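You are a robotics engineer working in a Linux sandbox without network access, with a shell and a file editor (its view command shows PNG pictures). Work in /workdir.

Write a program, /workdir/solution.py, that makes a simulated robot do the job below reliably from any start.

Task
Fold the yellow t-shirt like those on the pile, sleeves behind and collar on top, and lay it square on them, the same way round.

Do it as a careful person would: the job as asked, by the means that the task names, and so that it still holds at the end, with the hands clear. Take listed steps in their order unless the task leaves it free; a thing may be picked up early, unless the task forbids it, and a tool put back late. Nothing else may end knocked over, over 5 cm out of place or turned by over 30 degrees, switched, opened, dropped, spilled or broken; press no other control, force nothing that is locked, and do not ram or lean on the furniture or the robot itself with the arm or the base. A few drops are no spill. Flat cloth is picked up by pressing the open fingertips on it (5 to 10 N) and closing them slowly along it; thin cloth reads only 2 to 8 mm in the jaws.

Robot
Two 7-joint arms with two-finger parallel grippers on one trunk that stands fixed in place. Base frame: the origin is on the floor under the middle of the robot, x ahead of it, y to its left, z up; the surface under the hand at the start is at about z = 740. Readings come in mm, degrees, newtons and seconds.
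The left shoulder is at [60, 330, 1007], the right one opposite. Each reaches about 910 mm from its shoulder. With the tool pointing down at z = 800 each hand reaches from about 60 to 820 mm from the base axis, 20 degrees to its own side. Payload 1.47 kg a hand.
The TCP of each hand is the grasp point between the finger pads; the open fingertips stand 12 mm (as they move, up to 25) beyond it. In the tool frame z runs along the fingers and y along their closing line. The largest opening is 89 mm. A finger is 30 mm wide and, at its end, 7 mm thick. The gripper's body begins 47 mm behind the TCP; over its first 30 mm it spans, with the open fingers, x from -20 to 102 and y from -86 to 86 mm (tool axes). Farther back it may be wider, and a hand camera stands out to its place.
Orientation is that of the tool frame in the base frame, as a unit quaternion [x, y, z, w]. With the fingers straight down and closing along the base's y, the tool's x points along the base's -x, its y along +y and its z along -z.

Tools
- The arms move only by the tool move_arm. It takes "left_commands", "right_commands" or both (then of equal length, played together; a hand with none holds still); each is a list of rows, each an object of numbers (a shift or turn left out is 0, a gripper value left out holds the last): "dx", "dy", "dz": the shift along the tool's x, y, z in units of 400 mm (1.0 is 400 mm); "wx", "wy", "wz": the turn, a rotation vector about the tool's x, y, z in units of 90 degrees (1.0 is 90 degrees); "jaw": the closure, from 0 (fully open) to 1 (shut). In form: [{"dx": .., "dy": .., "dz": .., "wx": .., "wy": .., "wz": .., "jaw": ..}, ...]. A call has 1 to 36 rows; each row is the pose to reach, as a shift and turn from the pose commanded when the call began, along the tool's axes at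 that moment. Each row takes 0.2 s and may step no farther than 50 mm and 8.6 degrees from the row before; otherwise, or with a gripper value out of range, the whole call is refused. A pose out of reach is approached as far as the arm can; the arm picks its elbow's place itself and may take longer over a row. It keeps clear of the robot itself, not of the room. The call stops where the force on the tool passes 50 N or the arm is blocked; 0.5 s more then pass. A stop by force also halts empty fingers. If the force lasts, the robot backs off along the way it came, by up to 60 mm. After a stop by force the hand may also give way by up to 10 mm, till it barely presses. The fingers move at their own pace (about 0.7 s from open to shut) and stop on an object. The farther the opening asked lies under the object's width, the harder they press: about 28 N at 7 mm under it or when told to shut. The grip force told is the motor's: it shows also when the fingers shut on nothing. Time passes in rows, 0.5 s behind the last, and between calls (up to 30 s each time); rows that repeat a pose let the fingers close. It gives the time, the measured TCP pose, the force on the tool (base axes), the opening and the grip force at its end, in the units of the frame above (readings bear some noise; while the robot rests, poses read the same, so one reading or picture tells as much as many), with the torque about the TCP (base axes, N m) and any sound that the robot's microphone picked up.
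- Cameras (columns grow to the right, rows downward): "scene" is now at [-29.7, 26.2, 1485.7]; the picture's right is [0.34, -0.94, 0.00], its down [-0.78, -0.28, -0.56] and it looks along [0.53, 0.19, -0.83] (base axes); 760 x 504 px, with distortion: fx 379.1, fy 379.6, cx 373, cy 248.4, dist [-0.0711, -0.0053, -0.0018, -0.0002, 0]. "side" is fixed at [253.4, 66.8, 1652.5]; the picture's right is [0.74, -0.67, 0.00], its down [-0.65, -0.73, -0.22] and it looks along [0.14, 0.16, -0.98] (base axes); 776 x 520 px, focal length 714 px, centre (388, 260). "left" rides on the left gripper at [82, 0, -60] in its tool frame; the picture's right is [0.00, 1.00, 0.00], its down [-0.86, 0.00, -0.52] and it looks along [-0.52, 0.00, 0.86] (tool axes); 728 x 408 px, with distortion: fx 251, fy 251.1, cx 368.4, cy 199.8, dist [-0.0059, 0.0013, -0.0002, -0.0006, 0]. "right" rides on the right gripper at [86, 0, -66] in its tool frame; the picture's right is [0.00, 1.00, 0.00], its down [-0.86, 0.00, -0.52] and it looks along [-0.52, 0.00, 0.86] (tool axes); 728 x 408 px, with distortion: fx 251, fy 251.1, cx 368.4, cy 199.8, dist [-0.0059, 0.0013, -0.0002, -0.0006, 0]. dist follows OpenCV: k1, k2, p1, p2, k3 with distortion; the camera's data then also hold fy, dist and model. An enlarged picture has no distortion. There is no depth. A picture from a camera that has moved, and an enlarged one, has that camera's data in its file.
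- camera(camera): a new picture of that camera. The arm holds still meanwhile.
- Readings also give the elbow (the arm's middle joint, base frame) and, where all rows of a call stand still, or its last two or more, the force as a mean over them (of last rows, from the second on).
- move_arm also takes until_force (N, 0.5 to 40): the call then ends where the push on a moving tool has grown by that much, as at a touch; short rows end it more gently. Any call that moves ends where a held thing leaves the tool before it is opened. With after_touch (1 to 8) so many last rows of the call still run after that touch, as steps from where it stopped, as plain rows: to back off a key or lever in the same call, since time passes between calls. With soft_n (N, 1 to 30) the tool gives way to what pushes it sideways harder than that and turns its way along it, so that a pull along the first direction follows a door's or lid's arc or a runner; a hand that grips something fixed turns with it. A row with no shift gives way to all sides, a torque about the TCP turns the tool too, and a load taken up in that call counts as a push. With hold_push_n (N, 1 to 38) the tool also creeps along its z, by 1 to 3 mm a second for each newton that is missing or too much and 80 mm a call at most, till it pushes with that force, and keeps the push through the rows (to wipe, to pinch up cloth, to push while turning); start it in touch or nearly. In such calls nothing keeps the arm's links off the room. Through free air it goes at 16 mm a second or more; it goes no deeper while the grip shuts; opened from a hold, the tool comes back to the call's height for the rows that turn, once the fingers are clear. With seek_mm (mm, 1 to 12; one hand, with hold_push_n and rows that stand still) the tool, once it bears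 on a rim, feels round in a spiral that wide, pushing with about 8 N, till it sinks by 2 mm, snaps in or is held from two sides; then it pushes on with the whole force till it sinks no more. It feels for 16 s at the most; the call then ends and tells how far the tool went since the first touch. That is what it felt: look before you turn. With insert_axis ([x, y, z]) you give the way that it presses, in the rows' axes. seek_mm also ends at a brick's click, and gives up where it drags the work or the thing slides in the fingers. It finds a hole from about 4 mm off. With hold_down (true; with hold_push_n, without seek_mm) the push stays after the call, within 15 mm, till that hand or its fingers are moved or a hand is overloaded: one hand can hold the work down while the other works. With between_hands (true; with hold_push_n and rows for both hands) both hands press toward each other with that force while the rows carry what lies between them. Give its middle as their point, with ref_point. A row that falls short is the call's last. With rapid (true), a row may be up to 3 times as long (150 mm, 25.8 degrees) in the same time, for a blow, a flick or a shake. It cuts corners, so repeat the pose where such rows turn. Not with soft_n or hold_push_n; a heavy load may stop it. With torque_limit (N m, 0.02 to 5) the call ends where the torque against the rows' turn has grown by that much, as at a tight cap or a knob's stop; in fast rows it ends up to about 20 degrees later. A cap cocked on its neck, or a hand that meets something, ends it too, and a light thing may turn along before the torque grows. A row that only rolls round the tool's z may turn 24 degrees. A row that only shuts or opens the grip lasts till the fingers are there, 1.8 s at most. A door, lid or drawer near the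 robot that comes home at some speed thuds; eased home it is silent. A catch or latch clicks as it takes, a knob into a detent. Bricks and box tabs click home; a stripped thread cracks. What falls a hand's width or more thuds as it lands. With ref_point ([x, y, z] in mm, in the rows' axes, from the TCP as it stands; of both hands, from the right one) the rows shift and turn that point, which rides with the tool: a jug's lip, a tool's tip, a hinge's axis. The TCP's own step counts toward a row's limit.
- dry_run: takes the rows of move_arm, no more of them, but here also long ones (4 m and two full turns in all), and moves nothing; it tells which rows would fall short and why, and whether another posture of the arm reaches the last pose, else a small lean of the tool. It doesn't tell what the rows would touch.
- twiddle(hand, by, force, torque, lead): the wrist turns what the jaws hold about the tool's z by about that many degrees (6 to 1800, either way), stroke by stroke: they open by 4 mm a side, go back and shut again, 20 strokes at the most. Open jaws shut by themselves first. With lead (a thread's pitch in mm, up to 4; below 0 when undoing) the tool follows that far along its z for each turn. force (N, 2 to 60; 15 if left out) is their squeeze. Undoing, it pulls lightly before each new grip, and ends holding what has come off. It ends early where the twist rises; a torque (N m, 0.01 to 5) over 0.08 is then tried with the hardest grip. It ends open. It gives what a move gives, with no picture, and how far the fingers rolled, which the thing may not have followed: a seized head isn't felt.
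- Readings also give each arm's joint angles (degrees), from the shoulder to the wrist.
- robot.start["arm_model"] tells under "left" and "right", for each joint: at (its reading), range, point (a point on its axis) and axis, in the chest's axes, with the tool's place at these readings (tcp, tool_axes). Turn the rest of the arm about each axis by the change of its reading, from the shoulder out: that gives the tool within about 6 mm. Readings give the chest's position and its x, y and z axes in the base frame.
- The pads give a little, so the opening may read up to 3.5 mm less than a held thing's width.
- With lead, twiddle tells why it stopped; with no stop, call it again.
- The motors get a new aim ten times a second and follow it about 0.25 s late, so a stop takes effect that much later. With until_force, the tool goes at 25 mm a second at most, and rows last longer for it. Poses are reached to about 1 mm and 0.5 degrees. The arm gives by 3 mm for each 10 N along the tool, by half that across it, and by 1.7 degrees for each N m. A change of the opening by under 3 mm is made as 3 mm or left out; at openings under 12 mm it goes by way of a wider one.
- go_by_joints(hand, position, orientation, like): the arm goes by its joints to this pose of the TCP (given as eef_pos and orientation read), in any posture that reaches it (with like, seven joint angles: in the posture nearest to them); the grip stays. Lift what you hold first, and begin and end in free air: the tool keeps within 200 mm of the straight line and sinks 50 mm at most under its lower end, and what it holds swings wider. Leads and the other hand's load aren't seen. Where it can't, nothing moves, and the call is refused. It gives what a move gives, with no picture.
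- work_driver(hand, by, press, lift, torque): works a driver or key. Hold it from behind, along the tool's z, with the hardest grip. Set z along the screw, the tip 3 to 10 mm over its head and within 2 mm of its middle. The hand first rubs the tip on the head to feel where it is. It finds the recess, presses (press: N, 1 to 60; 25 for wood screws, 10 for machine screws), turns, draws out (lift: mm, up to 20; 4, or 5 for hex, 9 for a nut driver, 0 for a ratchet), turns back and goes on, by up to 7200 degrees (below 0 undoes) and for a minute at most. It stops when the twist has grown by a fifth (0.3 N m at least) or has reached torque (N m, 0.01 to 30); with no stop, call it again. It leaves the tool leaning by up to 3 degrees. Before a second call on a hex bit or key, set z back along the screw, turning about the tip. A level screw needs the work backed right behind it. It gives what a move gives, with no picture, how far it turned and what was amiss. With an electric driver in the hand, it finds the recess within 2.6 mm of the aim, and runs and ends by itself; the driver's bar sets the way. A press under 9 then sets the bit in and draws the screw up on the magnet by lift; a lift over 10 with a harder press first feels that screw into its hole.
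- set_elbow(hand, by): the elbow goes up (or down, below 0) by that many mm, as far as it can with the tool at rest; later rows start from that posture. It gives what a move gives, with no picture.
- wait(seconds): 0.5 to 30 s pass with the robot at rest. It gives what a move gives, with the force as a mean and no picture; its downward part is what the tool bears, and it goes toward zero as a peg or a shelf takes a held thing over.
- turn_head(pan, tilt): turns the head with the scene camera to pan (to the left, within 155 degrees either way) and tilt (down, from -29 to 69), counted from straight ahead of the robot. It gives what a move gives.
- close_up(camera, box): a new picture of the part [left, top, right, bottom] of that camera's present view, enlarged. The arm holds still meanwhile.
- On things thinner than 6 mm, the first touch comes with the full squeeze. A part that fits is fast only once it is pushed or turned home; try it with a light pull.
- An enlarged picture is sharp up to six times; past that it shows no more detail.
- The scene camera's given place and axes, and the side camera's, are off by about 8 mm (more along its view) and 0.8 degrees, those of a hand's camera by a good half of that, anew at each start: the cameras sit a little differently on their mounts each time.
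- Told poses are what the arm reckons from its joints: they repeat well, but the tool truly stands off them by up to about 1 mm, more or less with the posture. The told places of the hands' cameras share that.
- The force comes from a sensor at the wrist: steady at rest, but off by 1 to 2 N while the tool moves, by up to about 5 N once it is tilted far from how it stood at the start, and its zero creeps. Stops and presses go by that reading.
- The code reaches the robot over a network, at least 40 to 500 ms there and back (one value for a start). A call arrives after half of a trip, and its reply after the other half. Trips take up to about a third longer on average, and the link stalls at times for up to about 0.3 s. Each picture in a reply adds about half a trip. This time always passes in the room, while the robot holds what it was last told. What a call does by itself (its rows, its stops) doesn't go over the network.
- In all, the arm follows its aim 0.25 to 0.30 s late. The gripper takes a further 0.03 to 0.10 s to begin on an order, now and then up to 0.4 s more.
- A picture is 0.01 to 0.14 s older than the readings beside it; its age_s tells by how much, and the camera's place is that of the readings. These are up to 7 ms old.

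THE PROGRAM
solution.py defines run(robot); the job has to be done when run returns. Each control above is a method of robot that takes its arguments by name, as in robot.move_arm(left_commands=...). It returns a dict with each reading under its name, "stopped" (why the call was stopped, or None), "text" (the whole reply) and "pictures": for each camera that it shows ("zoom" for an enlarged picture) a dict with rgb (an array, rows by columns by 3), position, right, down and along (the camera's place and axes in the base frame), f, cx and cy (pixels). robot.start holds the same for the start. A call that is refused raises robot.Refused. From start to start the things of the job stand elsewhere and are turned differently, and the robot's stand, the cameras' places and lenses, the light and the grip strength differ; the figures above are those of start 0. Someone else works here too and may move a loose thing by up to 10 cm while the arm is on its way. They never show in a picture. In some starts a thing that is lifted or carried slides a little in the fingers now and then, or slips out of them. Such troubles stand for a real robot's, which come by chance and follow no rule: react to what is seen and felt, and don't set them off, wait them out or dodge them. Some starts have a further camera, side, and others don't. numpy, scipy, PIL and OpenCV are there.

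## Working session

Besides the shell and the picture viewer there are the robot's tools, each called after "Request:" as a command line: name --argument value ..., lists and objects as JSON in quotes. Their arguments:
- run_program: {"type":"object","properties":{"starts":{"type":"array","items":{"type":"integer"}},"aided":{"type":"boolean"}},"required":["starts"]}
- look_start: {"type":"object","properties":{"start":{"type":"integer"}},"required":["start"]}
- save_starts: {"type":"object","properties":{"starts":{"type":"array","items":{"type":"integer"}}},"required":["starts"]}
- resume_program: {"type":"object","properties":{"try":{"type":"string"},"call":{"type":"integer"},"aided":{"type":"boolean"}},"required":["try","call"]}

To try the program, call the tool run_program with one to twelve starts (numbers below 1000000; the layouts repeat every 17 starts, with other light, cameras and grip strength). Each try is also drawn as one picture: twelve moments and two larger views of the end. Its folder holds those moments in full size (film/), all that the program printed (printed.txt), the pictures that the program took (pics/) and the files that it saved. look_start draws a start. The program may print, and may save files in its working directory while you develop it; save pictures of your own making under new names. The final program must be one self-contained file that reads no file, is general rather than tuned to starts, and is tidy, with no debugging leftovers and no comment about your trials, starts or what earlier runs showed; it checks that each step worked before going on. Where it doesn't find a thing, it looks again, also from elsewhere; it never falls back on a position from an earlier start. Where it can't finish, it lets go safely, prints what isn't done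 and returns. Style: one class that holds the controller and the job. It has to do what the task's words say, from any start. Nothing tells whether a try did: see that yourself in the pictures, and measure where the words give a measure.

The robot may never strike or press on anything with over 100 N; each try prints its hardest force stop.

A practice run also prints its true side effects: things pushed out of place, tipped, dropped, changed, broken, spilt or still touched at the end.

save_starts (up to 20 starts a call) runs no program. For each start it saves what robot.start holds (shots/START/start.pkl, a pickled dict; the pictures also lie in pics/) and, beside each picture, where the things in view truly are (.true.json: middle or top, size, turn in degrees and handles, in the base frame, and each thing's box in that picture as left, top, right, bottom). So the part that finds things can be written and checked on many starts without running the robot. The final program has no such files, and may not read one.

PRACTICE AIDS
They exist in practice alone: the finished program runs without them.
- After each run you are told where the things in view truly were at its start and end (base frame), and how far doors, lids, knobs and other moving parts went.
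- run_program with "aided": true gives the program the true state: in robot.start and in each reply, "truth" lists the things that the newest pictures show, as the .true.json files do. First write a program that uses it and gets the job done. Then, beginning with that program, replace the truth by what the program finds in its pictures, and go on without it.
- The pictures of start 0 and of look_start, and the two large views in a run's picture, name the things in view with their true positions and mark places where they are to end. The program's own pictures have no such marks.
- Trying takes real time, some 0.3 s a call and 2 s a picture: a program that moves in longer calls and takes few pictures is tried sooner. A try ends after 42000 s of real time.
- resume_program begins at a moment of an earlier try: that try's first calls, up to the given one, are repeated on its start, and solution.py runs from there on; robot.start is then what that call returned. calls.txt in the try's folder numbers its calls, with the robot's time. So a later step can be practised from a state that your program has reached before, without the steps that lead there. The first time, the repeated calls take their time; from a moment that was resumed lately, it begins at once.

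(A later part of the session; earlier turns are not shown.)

```bash
cd /workdir; cat > solution.py <<'EOF'
import time, os
import numpy as np, cv2
from scipy.spatial.transform import Rotation as Rot

def run(robot):
    print(os.getcwd(), os.path.exists('/workdir/dev'))
    st = dict(robot.start)
    def call(name, **kw):
        t0 = time.time()
        r = getattr(robot, name)(**kw)
        print(name, 'wall %.1f' % (time.time() - t0), 't', r.get('t'), 'pics', list(r.get('pictures', {})), r.get('stopped'), flush=True)
        for k, v in r.items():
            if k != 'pictures': st[k] = v
        return r
    def move(targets):
        rows = {}
        n = 1
        for h, (p, jaw) in targets.items():
            R = Rot.from_quat(st[h + '_orientation'])
            d = R.inv().apply(np.array(p, float) - st[h + '_eef_pos'])
            n = max(n, int(np.ceil(np.linalg.norm(d) / 48)))
            rows[h] = (d, jaw)
        kw = {h + '_commands': [dict(dx=d[0] * k / n / 400, dy=d[1] * k / n / 400, dz=d[2] * k / n / 400, jaw=jaw) for k in range(1, n + 1)] for h, (d, jaw) in rows.items()}
        return call('move_arm', **kw)
    r = move({'left': ([500, 215, 1000], 0), 'right': ([400, -400, 1050], 0)})
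    print(r['text'])
    r = call('close_up', camera='left', box=[200, 0, 540, 200])
    print(r['text'])
    print({k: v for k, v in r['pictures']['zoom'].items() if k != 'rgb'}, r['pictures']['zoom']['rgb'].shape)
    r = call('close_up', camera='scene', box=[200, 190, 480, 340])
    print({k: v for k, v in r['pictures']['zoom'].items() if k != 'rgb'}, r['pictures']['zoom']['rgb'].shape)
    r = move({'left': ([400, 400, 1050], 0), 'right': ([523, -96, 900], 0)})
    r = move({'right': ([523, -96, 800], 0)})
    print(r['text'])
    r = move({'right': ([523, -96, 800], 1)})
    print(r['text'])
    r = move({'right': ([450, -150, 1350], 1)})
    print(r['text'])
    r = call('wait', seconds=2)
    print(r['text'])
    r = call('camera', camera='scene')
    print(r['text'])
EOF
```

```text
(no output)
```

Request:
run_program --starts '[3]' --aided true

```text
start 3: the program ran to its end; ended at 15 s after 9 calls; force stops 0; side effects: tee is still touched; picture: runs/003_start3/film.png
truly, at the start (base frame, mm): yellow t-shirt middle [523.0, -96.0, 770.0], its own corners (two of the hem, then the upper outer ends) [[493.0, -111.0, 751.0], [519.0, -114.0, 741.0], [587.0, -178.0, 741.0], [493.0, 2.0, 742.0]], the middle of its top edge [567.0, -76.0, 742.0], 22% lying open; folded yellow t-shirt middle [442.0, 215.0, 771.0], turned -89.0 degrees; folded yellow t-shirt middle [452.0, 220.0, 750.0], turned -91.0 degrees
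truly, at the end (base frame, mm): yellow t-shirt middle [451.0, -146.0, 1193.0], its own corners (two of the hem, then the upper outer ends) [[457.0, -184.0, 1086.0], [482.0, -151.0, 1151.0], [508.0, -191.0, 1109.0], [378.0, -113.0, 1041.0]], the middle of its top edge [509.0, -119.0, 1135.0], 15% lying open; folded yellow t-shirt middle [442.0, 215.0, 771.0], turned -89.0 degrees; folded yellow t-shirt middle [452.0, 220.0, 750.0], turned -91.0 degrees
_joint angles: [39.2, -35.0, -38.2, 127.0, -21.0, 82.4, -170.6]
left_elbow: [-23.9, 439.9, 1270.9]
right_eef_pos: [522.8, -95.9, 800.0]
right_orientation: [0.001, 1.0, 0.001, -0.002]
right_force: [-0.2, -0.2, 0.0]
right_ft_torque: [0.01, -0.02, 0.01]
right_finger_gap: 40.5
right_gripper_force: 0.0
right_joint angles: [156.8, -37.0, -125.3, 114.4, -39.8, 49.9, -126.3]
right_elbow: [261.1, -370.0, 1223.2]
right joints allow a turn about the tool's z of: [310.0, -60.0]
chest position: [-0.0, -0.2, 1007.1]
chest axes: [[1.0, 0.0, 0.0], [0.0, 1.0, 0.0], [0.0, 0.0, 1.0]]
head pan, tilt: [0.0, 54.9]
move_arm wall 111.7 t 12.8 pics [] None
t: 12.8
left_eef_pos: [400.4, 399.1, 1049.7]
left_orientation: [-0.001, 1.0, 0.0, 0.0]
left_force: [0.3, 0.0, 0.0]
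left_ft_torque: [0.01, 0.03, 0.0]
left_finger_gap: 88.7
left_gripper_force: 0.0
left_joint angles: [39.2, -35.1, -38.2, 127.0, -21.0, 82.4, -170.6]
left_elbow: [-23.9, 439.9, 1270.9]
right_eef_pos: [456.0, -145.5, 1294.1]
right_orientation: [0.002, 1.0, 0.002, 0.001]
right_force: [-0.2, 0.2, -0.7]
right_ft_torque: [-0.02, -0.03, 0.01]
right_finger_gap: 7.5
right_gripper_force: 18.4
right_joint angles: [171.8, -28.0, -99.1, 34.4, -39.5, 133.1, -137.9]
right_elbow: [211.0, -298.9, 1261.9]
right hand out of reach, approached as far as the arm can: row 11 (row 11: joint 1 at its end (1 is at the shoulder); short by 10.0 mm and 0.0 degrees)
right joints allow a turn about the tool's z of: [320.0, -40.0]
chest position: [0.1, -0.1, 1007.1]
chest axes: [[1.0, 0.0, -0.0001], [0.0, 1.0, -0.0001], [0.0001, 0.0001, 1.0]]
head pan, tilt: [0.0, 54.9]
wait wall 30.6 t 15.3 pics [] None
t: 15.3
left_eef_pos: [400.3, 398.9, 1049.8]
left_orientation: [-0.001, 1.0, 0.0, 0.0]
left_force: [0.2, 0.2, 0.2]
left_mean force: [0.14, 0.01, 0.13]
left_ft_torque: [-0.01, 0.03, 0.0]
left_finger_gap: 88.7
left_gripper_force: 0.1
left_joint angles: [39.2, -35.1, -38.2, 127.0, -21.0, 82.4, -170.6]
left_elbow: [-23.9, 440.0, 1270.0]
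right_eef_pos: [456.2, -145.6, 1294.0]
right_orientation: [0.002, 1.0, 0.002, 0.001]
right_force: [-0.2, -0.2, -0.6]
right_mean force: [-0.18, 0.01, -0.76]
right_ft_torque: [0.02, -0.02, 0.0]
right_finger_gap: 7.5
right_gripper_force: 18.5
right_joint angles: [172.2, -28.1, -99.4, 34.0, -39.7, 133.3, -138.0]
right_elbow: [211.1, -298.1, 1261.0]
chest position: [-0.0, -0.2, 1007.1]
chest axes: [[1.0, 0.0, 0.0], [0.0, 1.0, 0.0], [0.0, 0.0, 1.0]]
head pan, tilt: [0.0, 54.9]
camera wall 2.3 t None pics ['scene'] None
taken
```

```bash
cd /workdir; ls -R runs/003_start3; grep -E "wall|workdir|True|False|position':" runs/003_start3/printed.txt; cat runs/003_start3/calls.txt | cut -c1-200
```

```text
runs/003_start3:
calls.txt
film
film.png
pics
printed.txt
solution.py

runs/003_start3/film:
00_0s.png
01_0s.png
02_6s.png
03_6s.png
04_6s.png
05_13s.png
06_13s.png
07_15s.png
08_15s.png
09_15s.png
10_15s.png
11_15s.png

runs/003_start3/pics:
000_left.json
000_left.png
000_right.json
000_right.png
000_scene.json
000_scene.png
000_side.json
000_side.png
002_zoom.json
002_zoom.png
003_zoom.json
003_zoom.png
011_scene.json
011_scene.png
/workdir/runs/003_start3 True
move_arm wall 10.0 t 2.5 pics [] None
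close_up wall 1.4 t None pics ['zoom'] None
{'position': array([ 413.4,  215.4, 1066.2]), 'right': array([-1.2e-03,  1.0e+00,  5.0e-04]), 'down': array([8.558e-01, 8.000e-04, 5.173e-01]), 'along': array([ 0.5173,  0.001 , -0.8558]), 'f': 510.3, 'cx': 360.0, 'cy': 408.1, 'age_s': 0.045} (409, 728, 3)
close_up wall 1.9 t None pics ['zoom'] None
{'position': array([ -23.8,   -0. , 1487.2]), 'right': array([ 1.e-04, -1.e+00,  0.e+00]), 'down': array([-8.180e-01, -1.000e-04, -5.752e-01]), 'along': array([ 5.752e-01,  1.000e-04, -8.180e-01]), 'f': 1053.9, 'cx': 471.1, 'cy': 206.3, 'age_s': 0.051} (505, 760, 3)
move_arm wall 11.2 t 5.8 pics [] None
move_arm wall 40.8 t 7.8 pics [] None
move_arm wall 44.5 t 9.1 pics [] None
move_arm wall 111.7 t 12.8 pics [] None
wait wall 30.6 t 15.3 pics [] None
camera wall 2.3 t None pics ['scene'] None
1 2.5 s move_arm
2 2.5 s close_up
3 2.7 s close_up
4 5.8 s move_arm
5 7.8 s move_arm
6 9.1 s move_arm
7 12.8 s move_arm
8 15.3 s wait
9 15.4 s camera
```

View /workdir/runs/003_start3/film.png

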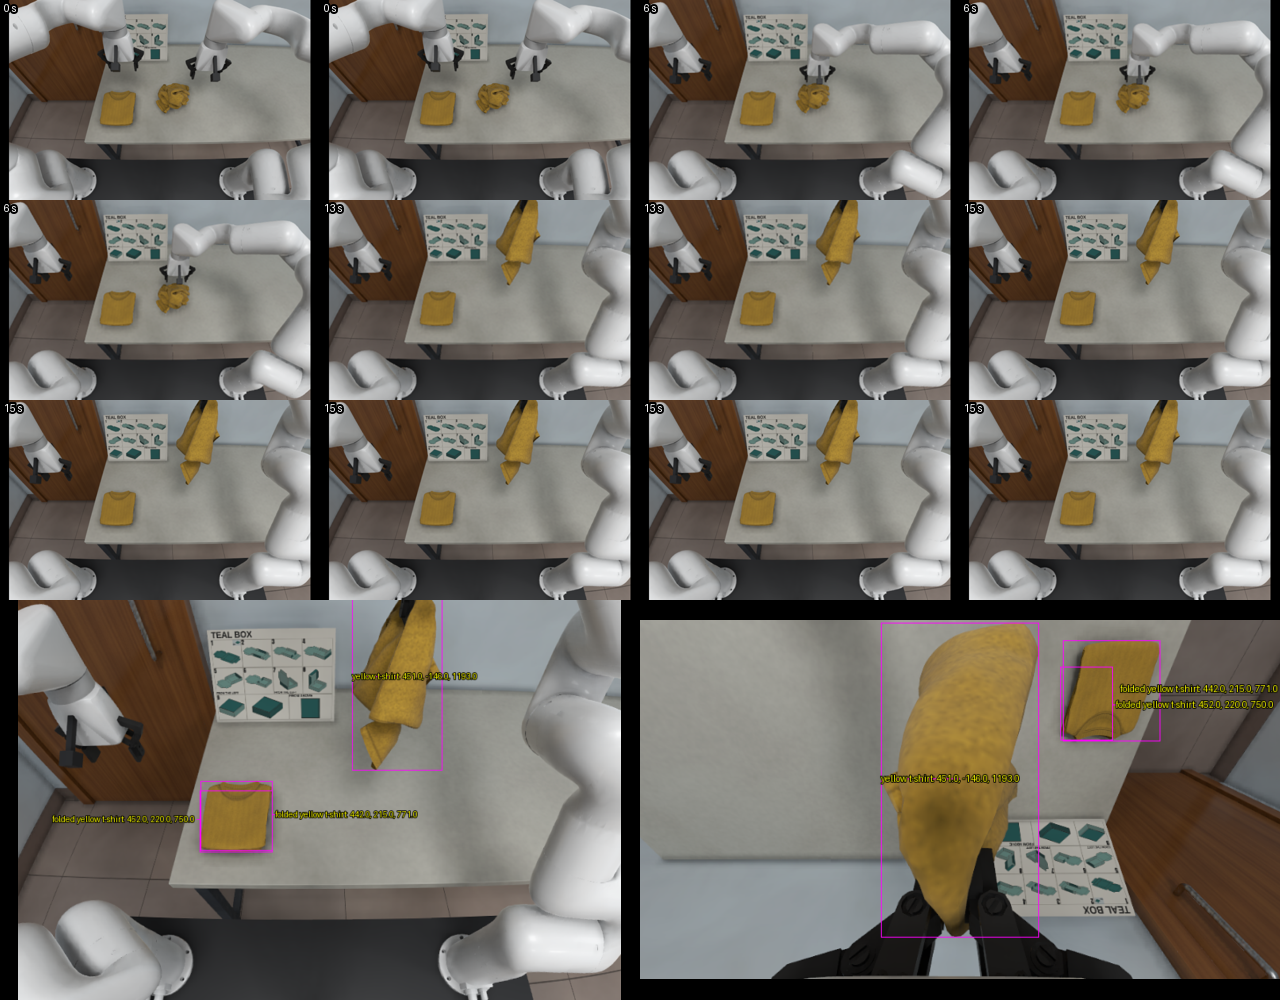

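View /workdir/runs/003_start3/pics/002_zoom.png

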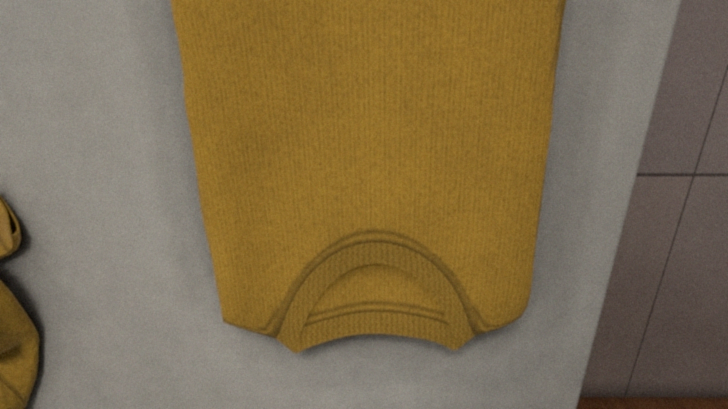

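View /workdir/runs/003_start3/pics/003_zoom.png

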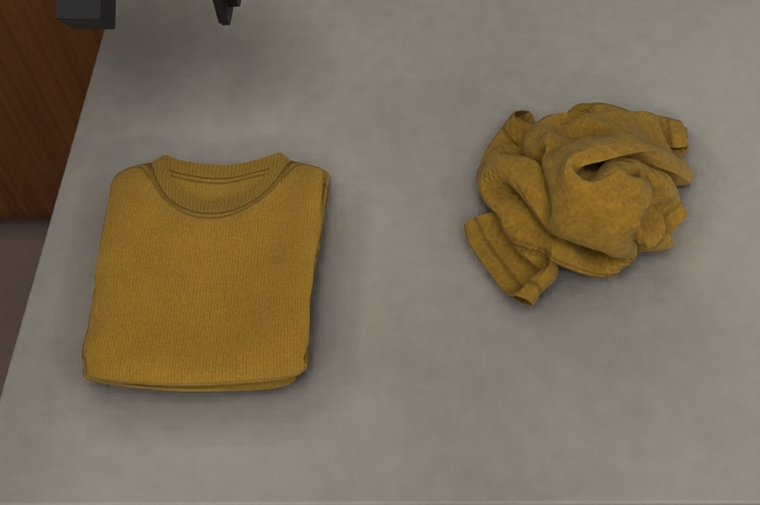

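```bash
cd /workdir; cat > dev/kin.py <<'EOF'
import numpy as np
from scipy.spatial.transform import Rotation as Rot
class Arm:
    def __init__(s, m, chest):
        s.at=np.array(m['at']); s.pt=np.array(m['point'])+chest; s.ax=np.array(m['axis']); s.ax/=np.linalg.norm(s.ax,axis=1)[:,None]
        s.tcp=np.array(m['tcp'])+chest; s.R=np.array(m['tool_axes']).T; s.rng=np.array(m['range'])
    def fk(s,q):
        R=np.eye(3); t=np.zeros(3); P=[];A=[]
        for i in range(7):
            P.append(R@s.pt[i]+t); A.append(R@s.ax[i])
            r=Rot.from_rotvec(s.ax[i]*np.radians(q[i]-s.at[i])).as_matrix()
            t=t+R@(s.pt[i]-r@s.pt[i]); R=R@r
        return R@s.tcp+t, R@s.R, np.array(P), np.array(A)
    def ik(s,p,R,q0,rest=None):
        q=np.array(q0,float)
        for it in range(100):
            x,Rx,P,A=s.fk(q)
            e=np.r_[(p-x)/300,Rot.from_matrix(R@Rx.T).as_rotvec()]
            J=np.vstack([np.cross(A,x-P).T/300,A.T])
            Ji=J.T@np.linalg.inv(J@J.T+1e-3*np.eye(6))
            dq=Ji@e
            if rest is not None:
                g=np.zeros(7); g[2]=-np.radians(q[2]-rest)
                dq+=(np.eye(7)-np.linalg.pinv(J)@J)@g*0.5
            q=np.clip(q+np.degrees(dq*min(1,0.3/np.abs(dq).max())),s.rng[:,0],s.rng[:,1])
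            if np.abs(dq).max()<1e-4: break
        return q,np.linalg.norm(e[:3])*300,np.degrees(np.linalg.norm(e[3:]))
if __name__=='__main__':
    import pickle
    np.set_printoptions(precision=1,suppress=True)
    s=pickle.load(open('shots/3/start.pkl','rb'))
    for h in ('left','right'):
        a=Arm(s['arm_model'][h],np.array(s['chest position']))
        x,R,P,A=a.fk(np.zeros(7)); print(h,x,R,P,A,sep='\n')
    a=Arm(s['arm_model']['right'],np.array(s['chest position']))
    print(a.fk([171.8, -28.0, -99.1, 34.4, -39.5, 133.1, -137.9])[0])
    for i in range(17):
        s=pickle.load(open(f'shots/{i}/start.pkl','rb')); print(i,s['left_joint angles'],s['right_joint angles'])
EOF
python3 dev/kin.py; ldconfig -p | grep -iE "mesa|egl|libGL|llvm|vulkan|opencl"; ps aux | head -20
```

```text
left
[ -41.1  329.8 1889.4]
[[-1. -0. -0.]
 [ 0. -1. -0.]
 [-0. -0.  1.]]
[[  60.   329.8 1007.1]
 [  60.   329.8 1007.1]
 [  59.9  329.8 1300.1]
 [ 112.5  329.8 1300.1]
 [  35.   329.7 1642.6]
 [  35.   329.7 1642.6]
 [ -41.1  329.7 1739.6]]
[[ 0.  0. -1.]
 [-0.  1.  0.]
 [ 0.  0. -1.]
 [-0.  1.  0.]
 [ 0.  0. -1.]
 [-0.  1.  0.]
 [ 0.  0. -1.]]
right
[ -40.9 -330.2 1889.4]
[[-1.  0.  0.]
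 [-0. -1. -0.]
 [ 0. -0.  1.]]
[[  60.  -330.2 1007.1]
 [  60.  -330.2 1007.1]
 [  60.  -330.2 1300.1]
 [ 112.6 -330.2 1300.1]
 [  35.1 -330.2 1642.6]
 [  35.1 -330.2 1642.6]
 [ -40.9 -330.2 1739.6]]
[[ 0.  0.  1.]
 [-0.  1.  0.]
 [ 0. -0.  1.]
 [-0.  1.  0.]
 [-0. -0.  1.]
 [-0.  1.  0.]
 [ 0. -0.  1.]]
[ 455.7 -145.5 1294. ]
0 [-78.3, -22.9, 49.8, 110.5, 17.3, 85.1, 147.7] [29.2, 7.6, 10.6, 92.1, -1.5, 80.3, -140.1]
1 [60.8, -23.9, -22.0, 115.6, -8.7, 86.8, -138.9] [93.7, -42.4, -54.6, 111.9, -33.5, 95.1, -135.7]
2 [39.3, -15.8, -14.5, 122.1, -4.0, 73.3, -153.5] [-73.9, 23.9, 91.8, 106.9, -24.7, 75.3, -155.3]
3 [55.2, -10.8, -25.6, 112.4, -4.7, 77.4, -148.9] [80.9, -29.7, -48.8, 123.5, -22.1, 78.1, -138.9]
4 [42.5, -11.9, -15.0, 112.4, -3.1, 79.2, -151.6] [61.9, -21.8, -22.8, 119.1, -8.3, 81.1, -138.2]
5 [53.8, -23.2, -17.1, 120.7, -6.8, 81.7, -141.0] [75.4, -40.2, -44.3, 127.2, -27.0, 84.6, -138.5]
6 [60.6, -21.8, -21.4, 114.1, -7.8, 86.3, -138.9] [59.9, -21.2, -20.9, 115.5, -7.5, 84.4, -138.9]
7 [52.6, -10.2, -23.2, 114.9, -4.2, 74.5, -149.2] [81.3, -30.3, -47.0, 118.4, -21.9, 83.9, -139.1]
8 [82.0, -50.4, -43.0, 122.6, -32.2, 97.5, -133.3] [24.2, 0.5, 4.2, 108.8, 0.0, 70.8, -151.6]
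9 [44.5, -9.7, -16.1, 117.3, -2.8, 72.0, -150.5] [80.6, -30.3, -48.5, 123.8, -22.7, 78.3, -138.9]
10 [51.9, -32.3, -17.5, 121.3, -9.2, 89.7, -142.9] [83.4, -16.8, -50.2, 116.5, -13.4, 74.9, -142.1]
11 [39.4, -14.9, -14.3, 121.8, -3.8, 72.8, -153.2] [65.1, -28.0, -25.5, 117.6, -11.7, 88.1, -137.4]
12 [52.9, -26.8, -17.0, 117.9, -7.6, 87.9, -142.3] [59.5, -21.0, -20.5, 114.7, -7.3, 85.1, -139.1]
13 [39.8, -10.8, -13.0, 122.3, -2.6, 68.2, -152.0] [76.0, -40.2, -41.6, 119.8, -25.4, 92.3, -139.2]
14 [112.1, -48.7, -81.5, 99.0, -48.0, 90.3, -145.4] [79.0, -33.5, -45.1, 119.5, -23.0, 86.0, -139.1]
15 [27.5, -4.1, 3.0, 113.9, 0.2, 70.3, -149.6] [62.7, -32.5, -24.6, 121.9, -12.9, 88.2, -138.0]
16 [39.6, -15.0, -14.0, 116.5, -3.7, 78.1, -153.2] [64.5, -28.7, -25.4, 119.5, -12.0, 86.9, -137.4]
USER       PID %CPU %MEM    VSZ   RSS TTY      STAT START   TIME COMMAND
root         1  0.2  0.3  64932 12528 ?        S<Ll 00:38   0:06 /process_api --firecracker-init --addr 0.0.0.0:2024 --max-ws-buffer-size 32768 --block-local-connections --log-vsock-port 5002 --control-vsock-port 5001 --listen-vsock-port 2024 --tcp-readiness-only --auth-required
root         2  0.0  0.0      0     0 ?        S    00:38   0:00 [kthreadd]
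root         3  0.0  0.0      0     0 ?        S    00:38   0:00 [pool_workqueue_release]
root         4  0.0  0.0      0     0 ?        I<   00:38   0:00 [kworker/R-rcu_gp]
root         5  0.0  0.0      0     0 ?        I<   00:38   0:00 [kworker/R-sync_wq]
root         6  0.0  0.0      0     0 ?        I<   00:38   0:00 [kworker/R-kvfree_rcu_reclaim]
root         7  0.0  0.0      0     0 ?        I<   00:38   0:00 [kworker/R-slub_flushwq]
root         8  0.0  0.0      0     0 ?        I<   00:38   0:00 [kworker/R-netns]
root        10  0.0  0.0      0     0 ?        I<   00:38   0:00 [kworker/0:0H-kblockd]
root        11  0.0  0.0      0     0 ?        I    00:38   0:00 [kworker/0:1-cgroup_pidlist_destroy]
root        12  0.0  0.0      0     0 ?        I    00:38   0:00 [kworker/u8:0-events_unbound]
root        13  0.0  0.0      0     0 ?        I<   00:38   0:00 [kworker/R-mm_percpu_wq]
root        14  0.0  0.0      0     0 ?        S    00:38   0:00 [ksoftirqd/0]
root        15  0.0  0.0      0     0 ?        I    00:38   0:00 [rcu_preempt]
root        16  0.0  0.0      0     0 ?        S    00:38   0:00 [rcu_exp_par_gp_kthread_worker/0]
root        17  0.0  0.0      0     0 ?        S    00:38   0:00 [rcu_exp_gp_kthread_worker]
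root        18  0.0  0.0      0     0 ?        S    00:38   0:00 [migration/0]
root        19  0.0  0.0      0     0 ?        I<   00:38   0:00 [kworker/R-vmap_drain]
root        20  0.0  0.0      0     0 ?        I<   00:38   0:00 [kworker/R-vmap_drain_helpers]bash: ldconfig: command not found
```

```bash
cd /workdir; cat > dev/lib.py <<'EOF'
import time, os, pickle, json
import numpy as np, cv2
from scipy.spatial.transform import Rotation as Rot
from kin import Arm
np.set_printoptions(precision=1, suppress=True, linewidth=200)
H = ('left', 'right')
def tool(az, lean=0.0, lean_az=0.0):
    """camera side at azimuth az; fingers lean by `lean` deg from straight down toward azimuth lean_az"""
    a = np.radians(az)
    R = Rot.from_matrix(np.array([[np.cos(a), np.sin(a), 0], [np.sin(a), -np.cos(a), 0], [0, 0, -1]]).T)
    b = np.radians(lean_az)
    return Rot.from_rotvec(np.radians(lean) * np.array([np.sin(b), -np.cos(b), 0])) * R
class Bot:
    def __init__(s, robot):
        s.r = robot; s.st = {k: v for k, v in robot.start.items()}
        s.jaw = {h: 0.0 if s.st.get(h + '_finger_gap', 89) > 85 else (1.0 if s.st[h + '_gripper_force'] > 3 else 1 - s.st[h + '_finger_gap'] / 89) for h in H}
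        m = robot.start.get('arm_model') or pickle.load(open('/workdir/shots/3/start.pkl', 'rb'))['arm_model']
        s.arm = {h: Arm(m[h], np.array([0, 0, 1007.])) for h in H}
        s.t0 = time.time(); s.n = 0; s.truth = robot.start.get('truth'); s.log = []
        print('clock', time.time())
    def call(s, name, note='', **kw):
        t0 = time.time()
        r = getattr(s.r, name)(**kw); s.n += 1
        for k, v in r.items():
            if k != 'pictures' and v is not None: s.st[k] = v
        if r.get('truth'): s.truth = r['truth']
        extra = [l for l in r['text'].split('\n') if not any(l.startswith(p) for p in ('t:', 'left_', 'right_', 'chest', 'head', 'left joints', 'right joints', 'taken'))]
        print(f'#{s.n} {name} {note} wall {time.time()-t0:.0f}/{time.time()-s.t0:.0f} t={r.get("t")} stop={r.get("stopped")}', extra if name != 'close_up' else '', flush=True)
        if name in ('move_arm', 'go_by_joints', 'set_elbow', 'wait'):
            for h in H:
                if h + '_commands' in kw or kw.get('hand') == h or name == 'wait':
                    print('     ', h[0], r[h + '_eef_pos'], 'F', r[h + '_force'], 'gap', r[h + '_finger_gap'], r[h + '_gripper_force'], 'q', np.round(r[h + '_joint angles']).astype(int).tolist(), flush=True)
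        return r
    def pos(s, h): return np.array(s.st[h + '_eef_pos'], float)
    def rot(s, h): return Rot.from_quat(s.st[h + '_orientation'])
    def q(s, h): return np.array(s.st[h + '_joint angles'])
    def play(s, poses, note='', **kw):
        """poses: {hand: [(p, R, jaw), ...]} one per row"""
        n = max(len(v) for v in poses.values())
        for k0 in range(0, n, 36):
            cmd = {}
            for h, rows in poses.items():
                rows = rows + [rows[-1]] * (n - len(rows))
                p0, R0 = s.pos(h), s.rot(h); out = []
                for p, R, j in rows[k0:k0 + 36]:
                    d = R0.inv().apply(np.array(p) - p0) / 400; w = (R0.inv() * R).as_rotvec(degrees=True) / 90
                    out.append(dict(dx=d[0], dy=d[1], dz=d[2], wx=w[0], wy=w[1], wz=w[2], jaw=float(np.clip(j, 0, 1)))); s.jaw[h] = j
                cmd[h + '_commands'] = [{k: float(v) for k, v in o.items()} for o in out]
            r = s.call('move_arm', note, **cmd, **kw)
            if r['stopped']: break
        return r
    def move(s, *legs, step=48, note='', **kw):
        """each leg: {hand: (p, R, jaw)} with None = keep, optional 'step', 'rows'"""
        hands = [h for h in H if any(h in l for l in legs)]
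        cur = {h: (s.pos(h), s.rot(h), s.jaw[h]) for h in hands}; poses = {h: [] for h in hands}; rapid = False
        for l in legs:
            st = l.get('step', step); rapid |= st > 49; turn = 8.3 if st <= 49 else min(25, st / 6)
            tg = {}; n = l.get('rows', 1)
            for h in hands:
                t = (tuple(l.get(h, ())) + (None,) * 3)[:3]
                tg[h] = tuple(c if v is None else v for v, c in zip(t, cur[h]))
                n = max(n, np.ceil(np.linalg.norm(np.array(tg[h][0]) - cur[h][0]) / st - 1e-6), np.ceil(np.degrees((cur[h][1].inv() * tg[h][1]).magnitude()) / turn - 1e-6))
            n = int(n)
            for h in hands:
                (p0, R0, j0), (p1, R1, j1) = cur[h], tg[h]; p1 = np.array(p1, float); w = (R0.inv() * R1).as_rotvec()
                poses[h] += [(p0 + (p1 - p0) * k / n, R0 * Rot.from_rotvec(w * k / n), j0 + (j1 - j0) * k / n) for k in range(1, n + 1)]
                cur[h] = (p1, R1, j1)
        if rapid: kw['rapid'] = True
        return s.play(poses, note, **kw)
    def joints(s, h, p, R, j3=0.0):
        sh = s.arm[h].pt[0]; az = np.degrees(np.arctan2(p[1] - sh[1], p[0] - sh[0])); sg = -1 if h == 'left' else 1
        x = R.as_matrix()[:, 0]; a = np.degrees(np.arctan2(x[1], x[0]))
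        q, e1, e2 = s.arm[h].ik(np.array(p, float), R.as_matrix(), [sg * az, 0, j3, 100, 0, 80, sg * ((az - a + 180) % 360 - 180)], rest=j3)
        print('   like', q, round(e1, 1), round(e2, 1))
        return s.call('go_by_joints', hand=h, position=[float(v) for v in p], orientation=[float(v) for v in R.as_quat()], like=[float(v) for v in q])
    def shirt(s):
        t = s.truth['things'] if isinstance(s.truth, dict) else s.truth
        for x in t:
            if x['name'] == 'yellow t-shirt': return x
    def snap(s, cam, box=None, name=None):
        r = s.call('close_up', camera=cam, box=[int(v) for v in box]) if box is not None else s.call('camera', camera=cam)
        p = list(r['pictures'].values())[0]
        if s.truth:
            t = s.shirt()
            if t: print('      truth', np.array(t['own_corners']).astype(int).tolist(), t['neck'], t['lies_open'], 'top', t.get('top_z'))
        if name: pickle.dump((p, s.truth, {k: v for k, v in s.st.items() if k not in ('pictures', 'arm_model', 'truth')}), open(name + '.pkl', 'wb'))
        return p
EOF
cat > solution.py <<'EOF'
import sys; sys.path.insert(0, '/workdir/dev')
from lib import *
def run(robot):
    b = Bot(robot); print(type(b.truth), b.truth)
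    t = b.shirt(); c = np.array(t['own_corners']); cen = np.array(t['centre'])
    var = {523: 0, 517: 1, 469: 2, 515: 3}[int(cen[0])]
    b.joints('right', [450, -300, 1000], tool(90))
    b.joints('left', [420, 150, 1050], tool(-90))
    op = [89, 60, 40, 20][var]
    for o in (op, 0):
        b.move({'right': ([450, -400, 775], tool(90), 1 - o / 89)}, step=100)
        b.move({'right': ([450, -400, 740], None, None)}, step=5, until_force=5, note=f'touch open {o}')
        b.call('wait', seconds=0.5)
    b.move({'right': ([450, -400, 1000], None, 0)}, step=100)
    p = c[3] + (cen - c[3]) / np.linalg.norm(cen - c[3]) * 15
    az = np.degrees(np.arctan2(*(cen - c[3])[1::-1]))
    R = tool(-90 + 30)
    b.move({'left': ([p[0], p[1], 900], R, 1 - op / 89)}, {'left': ([p[0], p[1], 780], R)}, step=100)
    b.move({'left': ([p[0], p[1], 740], None, None)}, step=5, until_force=5, note='touch')
    b.move({'left': (None, None, 1), 'rows': 6}, {'left': (), 'rows': 2}, hold_push_n=7, note='pinch')
    b.snap('left')
    b.move({'left': ([p[0], p[1], 850],), 'step': 48}, {'left': ([450, -50, 1350],), 'step': 100})
    b.snap('scene')
    print('clock', time.time())
EOF
```

```text
(no output)
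```

Request:
run_program --starts '[3,2,5,9]' --aided true

```text
start 3: the program ran to its end; ended at 31 s after 15 calls; force stops 0; side effects: tee is still touched; picture: runs/004_start3/film.png
truly, at the start (base frame, mm): yellow t-shirt middle [523.0, -96.0, 770.0], its own corners (two of the hem, then the upper outer ends) [[493.0, -111.0, 751.0], [519.0, -114.0, 741.0], [587.0, -178.0, 741.0], [493.0, 2.0, 742.0]], the middle of its top edge [567.0, -76.0, 742.0], 22% lying open; folded yellow t-shirt middle [442.0, 215.0, 771.0], turned -89.0 degrees; folded yellow t-shirt middle [452.0, 220.0, 750.0], turned -91.0 degrees
truly, at the end (base frame, mm): yellow t-shirt middle [476.0, -82.0, 1076.0], its own corners (two of the hem, then the upper outer ends) [[471.0, -62.0, 933.0], [466.0, -108.0, 874.0], [549.0, -73.0, 945.0], [462.0, -37.0, 1201.0]], the middle of its top edge [509.0, -15.0, 1115.0], 14% lying open
, -0.3, 0.2] gap 88.7 0.1 q [27, -15, 0, 119, 0, 76, -64]
      r [450.0, -399.8, 752.9] F [-0.6, 0.0, 0.3] gap 88.7 0.0 q [-2, 12, -8, 144, 4, 24, -103]
#6 move_arm  wall 2/21 t=10.6 stop=None []
      r [449.1, -400.5, 774.7] F [-0.2, 0.2, -0.4] gap 0.0 16.9 q [-2, 8, -8, 145, 2, 27, -102]
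#7 move_arm touch open 0 wall 3/24 t=12.0 stop=stopped in row 4 (right hand): the force on the tool changed by as much as was asked; the commanded pose now lies on the row's line, as far along as the tool got ["stopped in row 4 (right hand): the force on the tool changed by as much as was asked; the commanded pose now lies on the row's line, as far along as the tool got"]
      r [449.8, -400.3, 765.1] F [0.0, 0.0, -0.2] gap 0.0 16.8 q [-2, 10, -8, 144, 3, 26, -102]
#8 wait  wall 2/26 t=13.0 stop=None []
      l [420.0, 150.1, 1049.8] F [0.2, 0.0, 0.1] gap 88.7 0.0 q [27, -15, 0, 119, 0, 76, -64]
      r [449.7, -400.3, 765.1] F [-0.2, 0.1, 0.0] gap 0.0 16.9 q [-2, 10, -8, 145, 3, 26, -102]
#9 move_arm  wall 3/29 t=14.4 stop=None []
      r [449.9, -400.0, 999.8] F [-0.1, -0.1, -0.4] gap 88.7 0.1 q [-1, -16, -8, 128, -2, 67, -98]
#10 move_arm  wall 13/41 t=16.8 stop=None []
      l [498.3, -11.4, 781.1] F [0.3, 0.0, 0.0] gap 88.7 0.0 q [32, 31, 6, 108, -4, 41, -19]
#11 move_arm touch wall 34/76 t=18.9 stop=stopped in row 8 (left hand): the force on the tool changed by as much as was asked; the commanded pose now lies on the row's line, as far along as the tool got ["stopped in row 8 (left hand): the force on the tool changed by as much as was asked; the commanded pose now lies on the row's line, as far along as the tool got"]
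      l [498.6, -12.4, 756.6] F [0.7, 0.4, 1.8] gap 89.1 0.2 q [32, 34, 6, 108, -5, 38, -19]
#12 move_arm pinch wall 236/312 t=27.9 stop=None []
      l [500.5, -13.8, 769.0] F [1.7, 0.0, 7.0] gap 7.1 13.1 q [32, 32, 6, 108, -5, 39, -19]
#13 camera  wall 5/317 t=None stop=None []
      truth [[493, -110, 750], [519, -114, 741], [587, -178, 741], [500, -8, 764]] [567.0, -72.0, 742.0] 0.19 top 841.0
#14 move_arm  wall 70/387 t=30.6 stop=None ['left hand out of reach, approached as far as the arm can: row 7 (row 7: the arm is stretched; short by 56.0 mm and 0.0 degrees)']
      l [462.0, -43.1, 1205.6] F [0.3, 0.1, -0.6] gap 6.8 11.6 q [41, 36, 8, 23, -5, 120, -16]
#15 camera  wall 3/390 t=None stop=None []
      truth [[471, -63, 933], [469, -109, 875], [550, -79, 945], [462, -37, 1201]] [509.0, -16.0, 1115.0] 0.14 top 1226.0
clock 1798421131.18619

start 2: the program ran to its end; ended at 29 s after 15 calls; force stops 0; side effects: tee is still touched; picture: runs/004_start2/film.png
truly, at the start (base frame, mm): yellow t-shirt middle [517.0, -100.0, 770.0], its own corners (two of the hem, then the upper outer ends) [[485.0, -109.0, 751.0], [509.0, -117.0, 741.0], [564.0, -193.0, 741.0], [506.0, 2.0, 742.0]], the middle of its top edge [564.0, -89.0, 742.0], 22% lying open; folded yellow t-shirt middle [442.0, 215.0, 771.0], turned -89.0 degrees; folded yellow t-shirt middle [452.0, 220.0, 750.0], turned -91.0 degrees
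truly, at the end (base frame, mm): yellow t-shirt middle [473.0, -49.0, 993.0], its own corners (two of the hem, then the upper outer ends) [[434.0, -37.0, 883.0], [429.0, -75.0, 787.0], [490.0, -25.0, 848.0], [470.0, -32.0, 1175.0]], the middle of its top edge [515.0, -7.0, 1025.0], 13% lying open
1, 0.1, 0.1] gap 88.9 0.1 q [26, -15, 0, 119, 0, 76, -64]
      r [450.8, -399.5, 760.8] F [0.2, 0.1, 0.5] gap 60.1 0.7 q [-2, 11, -7, 144, 3, 25, -103]
#6 move_arm  wall 3/21 t=10.5 stop=None []
      r [449.7, -400.5, 774.2] F [0.1, 0.0, -0.2] gap 0.0 20.7 q [-2, 8, -8, 145, 2, 27, -102]
#7 move_arm touch open 0 wall 4/24 t=11.9 stop=stopped in row 4 (right hand): the force on the tool changed by as much as was asked; the commanded pose now lies on the row's line, as far along as the tool got ["stopped in row 4 (right hand): the force on the tool changed by as much as was asked; the commanded pose now lies on the row's line, as far along as the tool got"]
      r [450.1, -400.6, 764.1] F [-0.8, -0.2, 2.7] gap 0.0 20.2 q [-3, 10, -7, 145, 3, 25, -102]
#8 wait  wall 2/26 t=13.0 stop=None []
      l [420.1, 150.1, 1050.1] F [0.0, 0.3, 0.1] gap 88.9 0.1 q [26, -15, 0, 119, 0, 76, -64]
      r [450.0, -400.6, 764.1] F [0.0, 0.0, 0.5] gap 0.0 20.5 q [-3, 10, -7, 145, 3, 25, -102]
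#9 move_arm  wall 3/29 t=14.4 stop=None []
      r [450.6, -399.9, 1000.4] F [-0.3, -0.3, 0.0] gap 88.9 0.1 q [-2, -16, -8, 128, -2, 68, -98]
#10 move_arm  wall 11/40 t=16.1 stop=None []
      l [507.2, -12.2, 779.5] F [0.1, 0.1, 0.1] gap 60.1 0.1 q [32, 32, 6, 106, -5, 42, -19]
#11 move_arm touch wall 34/74 t=17.7 stop=stopped in row 5 (left hand): the force on the tool changed by as much as was asked; the commanded pose now lies on the row's line, as far along as the tool got ["stopped in row 5 (left hand): the force on the tool changed by as much as was asked; the commanded pose now lies on the row's line, as far along as the tool got"]
      l [508.6, -13.0, 768.4] F [0.1, 0.6, 2.1] gap 60.3 0.4 q [32, 34, 6, 106, -5, 41, -19]
#12 move_arm pinch wall 235/309 t=25.7 stop=None []
      l [508.7, -13.9, 770.4] F [-1.5, 0.5, 7.0] gap 2.9 12.0 q [32, 33, 6, 106, -5, 41, -19]
#13 camera  wall 5/314 t=None stop=None []
      truth [[485, -108, 749], [509, -117, 741], [564, -193, 741], [514, -6, 744]] [566.0, -87.0, 742.0] 0.21 top 818.0
#14 move_arm  wall 58/372 t=28.6 stop=None ['left hand out of reach, approached as far as the arm can: row 7 (row 7: the arm is stretched; short by 59.0 mm and 0.0 degrees)']
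      l [466.0, -40.3, 1204.4] F [-0.1, -0.1, -0.7] gap 2.3 12.2 q [40, 36, 9, 23, -6, 120, -16]
#15 camera  wall 3/375 t=None stop=None []
      truth [[438, -32, 883], [430, -69, 786], [494, -23, 848], [470, -32, 1175]] [517.0, -4.0, 1027.0] 0.13 top 1192.0
clock 1798421116.101208

start 5: the program ran to its end; ended at 28 s after 15 calls; force stops 0; side effects: tee is still touched; picture: runs/004_start5/film.png
truly, at the start (base frame, mm): yellow t-shirt middle [469.0, -100.0, 770.0], its own corners (two of the hem, then the upper outer ends) [[436.0, -100.0, 751.0], [457.0, -114.0, 741.0], [491.0, -202.0, 741.0], [486.0, 1.0, 742.0]], the middle of its top edge [518.0, -102.0, 742.0], 22% lying open; folded yellow t-shirt middle [442.0, 215.0, 771.0], turned -89.0 degrees; folded yellow t-shirt middle [452.0, 220.0, 750.0], turned -91.0 degrees
truly, at the end (base frame, mm): yellow t-shirt middle [471.0, -49.0, 1024.0], its own corners (two of the hem, then the upper outer ends) [[458.0, 13.0, 886.0], [456.0, -33.0, 833.0], [551.0, -97.0, 910.0], [456.0, -32.0, 1181.0]], the middle of its top edge [540.0, -39.0, 1066.0], 14% lying open
-0.1, 0.0] gap 88.8 0.1 q [27, -15, 0, 119, 0, 76, -64]
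      r [450.2, -400.8, 764.2] F [-0.2, 0.1, 0.5] gap 39.6 0.1 q [-2, 10, -8, 144, 3, 26, -103]
#6 move_arm  wall 2/19 t=9.8 stop=None []
      r [449.4, -399.3, 774.5] F [0.0, 0.0, 0.0] gap 0.0 21.9 q [-2, 8, -8, 144, 2, 28, -102]
#7 move_arm touch open 0 wall 3/22 t=11.3 stop=stopped in row 4 (right hand): the force on the tool changed by as much as was asked; the commanded pose now lies on the row's line, as far along as the tool got ["stopped in row 4 (right hand): the force on the tool changed by as much as was asked; the commanded pose now lies on the row's line, as far along as the tool got"]
      r [450.5, -399.5, 764.5] F [0.1, 0.2, 0.0] gap 0.0 21.5 q [-2, 10, -8, 145, 3, 25, -102]
#8 wait  wall 3/25 t=12.3 stop=None []
      l [419.9, 150.2, 1049.9] F [0.3, -0.4, -0.3] gap 88.8 0.0 q [27, -15, 0, 119, 0, 76, -64]
      r [450.4, -399.5, 764.5] F [0.1, 0.1, 0.2] gap 0.0 21.5 q [-2, 10, -8, 145, 3, 25, -102]
#9 move_arm  wall 2/27 t=13.6 stop=None []
      r [449.1, -400.0, 999.5] F [-0.1, 0.0, -0.1] gap 88.8 0.1 q [-1, -16, -8, 128, -2, 68, -98]
#10 move_arm  wall 12/38 t=15.4 stop=None []
      l [483.5, -13.3, 780.2] F [0.2, -0.5, 0.7] gap 40.0 0.1 q [33, 29, 7, 110, -5, 40, -17]
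#11 move_arm touch wall 34/72 t=16.9 stop=stopped in row 4 (left hand): the force on the tool changed by as much as was asked; the commanded pose now lies on the row's line, as far along as the tool got ["stopped in row 4 (left hand): the force on the tool changed by as much as was asked; the commanded pose now lies on the row's line, as far along as the tool got"]
      l [484.5, -14.0, 773.3] F [-0.3, -0.5, 2.2] gap 40.0 0.0 q [33, 30, 7, 110, -5, 40, -18]
#12 move_arm pinch wall 229/301 t=25.5 stop=None []
      l [485.3, -14.3, 772.1] F [-0.8, 0.1, 6.9] gap 3.2 7.6 q [33, 30, 7, 110, -5, 39, -18]
#13 camera  wall 6/307 t=None stop=None []
      truth [[436, -100, 750], [458, -114, 741], [491, -202, 741], [485, -5, 744]] [521.0, -101.0, 742.0] 0.21 top 820.0
#14 move_arm  wall 54/361 t=28.1 stop=None ['left hand out of reach, approached as far as the arm can: row 7 (row 7: the arm is stretched; short by 53.0 mm and 0.0 degrees)']
      l [458.4, -40.3, 1209.4] F [-0.1, -0.2, -0.9] gap 2.9 6.3 q [40, 35, 11, 25, -7, 120, -15]
#15 camera  wall 3/364 t=None stop=None []
      truth [[457, 15, 886], [456, -30, 834], [547, -97, 909], [456, -32, 1181]] [540.0, -38.0, 1066.0] 0.14 top 1193.0
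clock 1798421104.8660316

start 9: the program ran to its end; ended at 28 s after 15 calls; force stops 0; side effects: tee is still touched; picture: runs/004_start9/film.png
truly, at the start (base frame, mm): yellow t-shirt middle [515.0, -92.0, 770.0], its own corners (two of the hem, then the upper outer ends) [[486.0, -109.0, 751.0], [512.0, -110.0, 741.0], [584.0, -169.0, 741.0], [478.0, 4.0, 742.0]], the middle of its top edge [558.0, -69.0, 742.0], 22% lying open; folded yellow t-shirt middle [442.0, 215.0, 771.0], turned -89.0 degrees; folded yellow t-shirt middle [452.0, 220.0, 750.0], turned -91.0 degrees
truly, at the end (base frame, mm): yellow t-shirt middle [457.0, -30.0, 895.0], its own corners (two of the hem, then the upper outer ends) [[444.0, -13.0, 818.0], [426.0, -40.0, 741.0], [535.0, -74.0, 741.0], [452.0, -28.0, 1181.0]], the middle of its top edge [444.0, 33.0, 926.0], 14% lying open
7] F [0.1, -0.7, 0.1] gap 88.8 0.1 q [27, -15, 0, 119, 0, 76, -64]
      r [449.9, -399.7, 765.3] F [0.1, 0.4, 0.4] gap 20.1 0.0 q [-2, 10, -8, 144, 3, 26, -102]
#6 move_arm  wall 3/20 t=10.0 stop=None []
      r [450.1, -400.0, 774.8] F [-0.1, 0.2, 0.2] gap 0.0 18.0 q [-2, 8, -8, 144, 2, 28, -102]
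#7 move_arm touch open 0 wall 3/23 t=11.4 stop=stopped in row 4 (right hand): the force on the tool changed by as much as was asked; the commanded pose now lies on the row's line, as far along as the tool got ["stopped in row 4 (right hand): the force on the tool changed by as much as was asked; the commanded pose now lies on the row's line, as far along as the tool got"]
      r [450.7, -400.1, 764.4] F [0.0, 0.0, 0.3] gap 0.0 17.8 q [-2, 10, -8, 144, 3, 26, -102]
#8 wait  wall 3/25 t=12.5 stop=None []
      l [419.8, 149.6, 1049.7] F [-0.2, -0.4, 0.3] gap 88.8 0.1 q [27, -15, 0, 119, 0, 76, -64]
      r [450.6, -400.1, 764.4] F [0.1, 0.1, 0.4] gap 0.0 18.0 q [-2, 10, -8, 144, 3, 26, -102]
#9 move_arm  wall 3/28 t=13.8 stop=None []
      r [449.2, -401.6, 999.9] F [0.2, 0.1, 0.1] gap 88.4 0.0 q [-2, -16, -8, 128, -2, 68, -99]
#10 move_arm  wall 8/36 t=15.4 stop=None []
      l [483.5, -9.2, 780.0] F [0.1, -0.7, 0.3] gap 20.1 0.1 q [32, 29, 7, 111, -5, 41, -18]
#11 move_arm touch wall 29/65 t=16.9 stop=stopped in row 5 (left hand): the force on the tool changed by as much as was asked; the commanded pose now lies on the row's line, as far along as the tool got ["stopped in row 5 (left hand): the force on the tool changed by as much as was asked; the commanded pose now lies on the row's line, as far along as the tool got"]
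      l [484.3, -10.2, 771.7] F [0.2, -0.2, 2.4] gap 20.1 0.1 q [32, 30, 7, 111, -5, 39, -18]
#12 move_arm pinch wall 183/248 t=25.1 stop=None []
      l [484.9, -9.3, 769.7] F [1.0, 0.1, 6.6] gap 1.7 8.9 q [32, 30, 6, 111, -5, 38, -18]
#13 camera  wall 4/252 t=None stop=None []
      truth [[486, -109, 750], [512, -110, 741], [584, -169, 741], [479, 3, 740]] [558.0, -69.0, 742.0] 0.21 top 835.0
#14 move_arm  wall 51/303 t=27.6 stop=None ['left hand out of reach, approached as far as the arm can: row 7 (row 7: the arm is stretched; short by 53.0 mm and 0.0 degrees)']
      l [458.5, -40.4, 1210.0] F [0.0, -0.5, 0.0] gap 1.7 9.3 q [40, 35, 11, 25, -7, 120, -15]
#15 camera  wall 3/306 t=None stop=None []
      truth [[445, -13, 818], [426, -40, 741], [535, -74, 741], [452, -28, 1181]] [446.0, 33.0, 926.0] 0.14 top 1190.0
clock 1798421049.2630816
```

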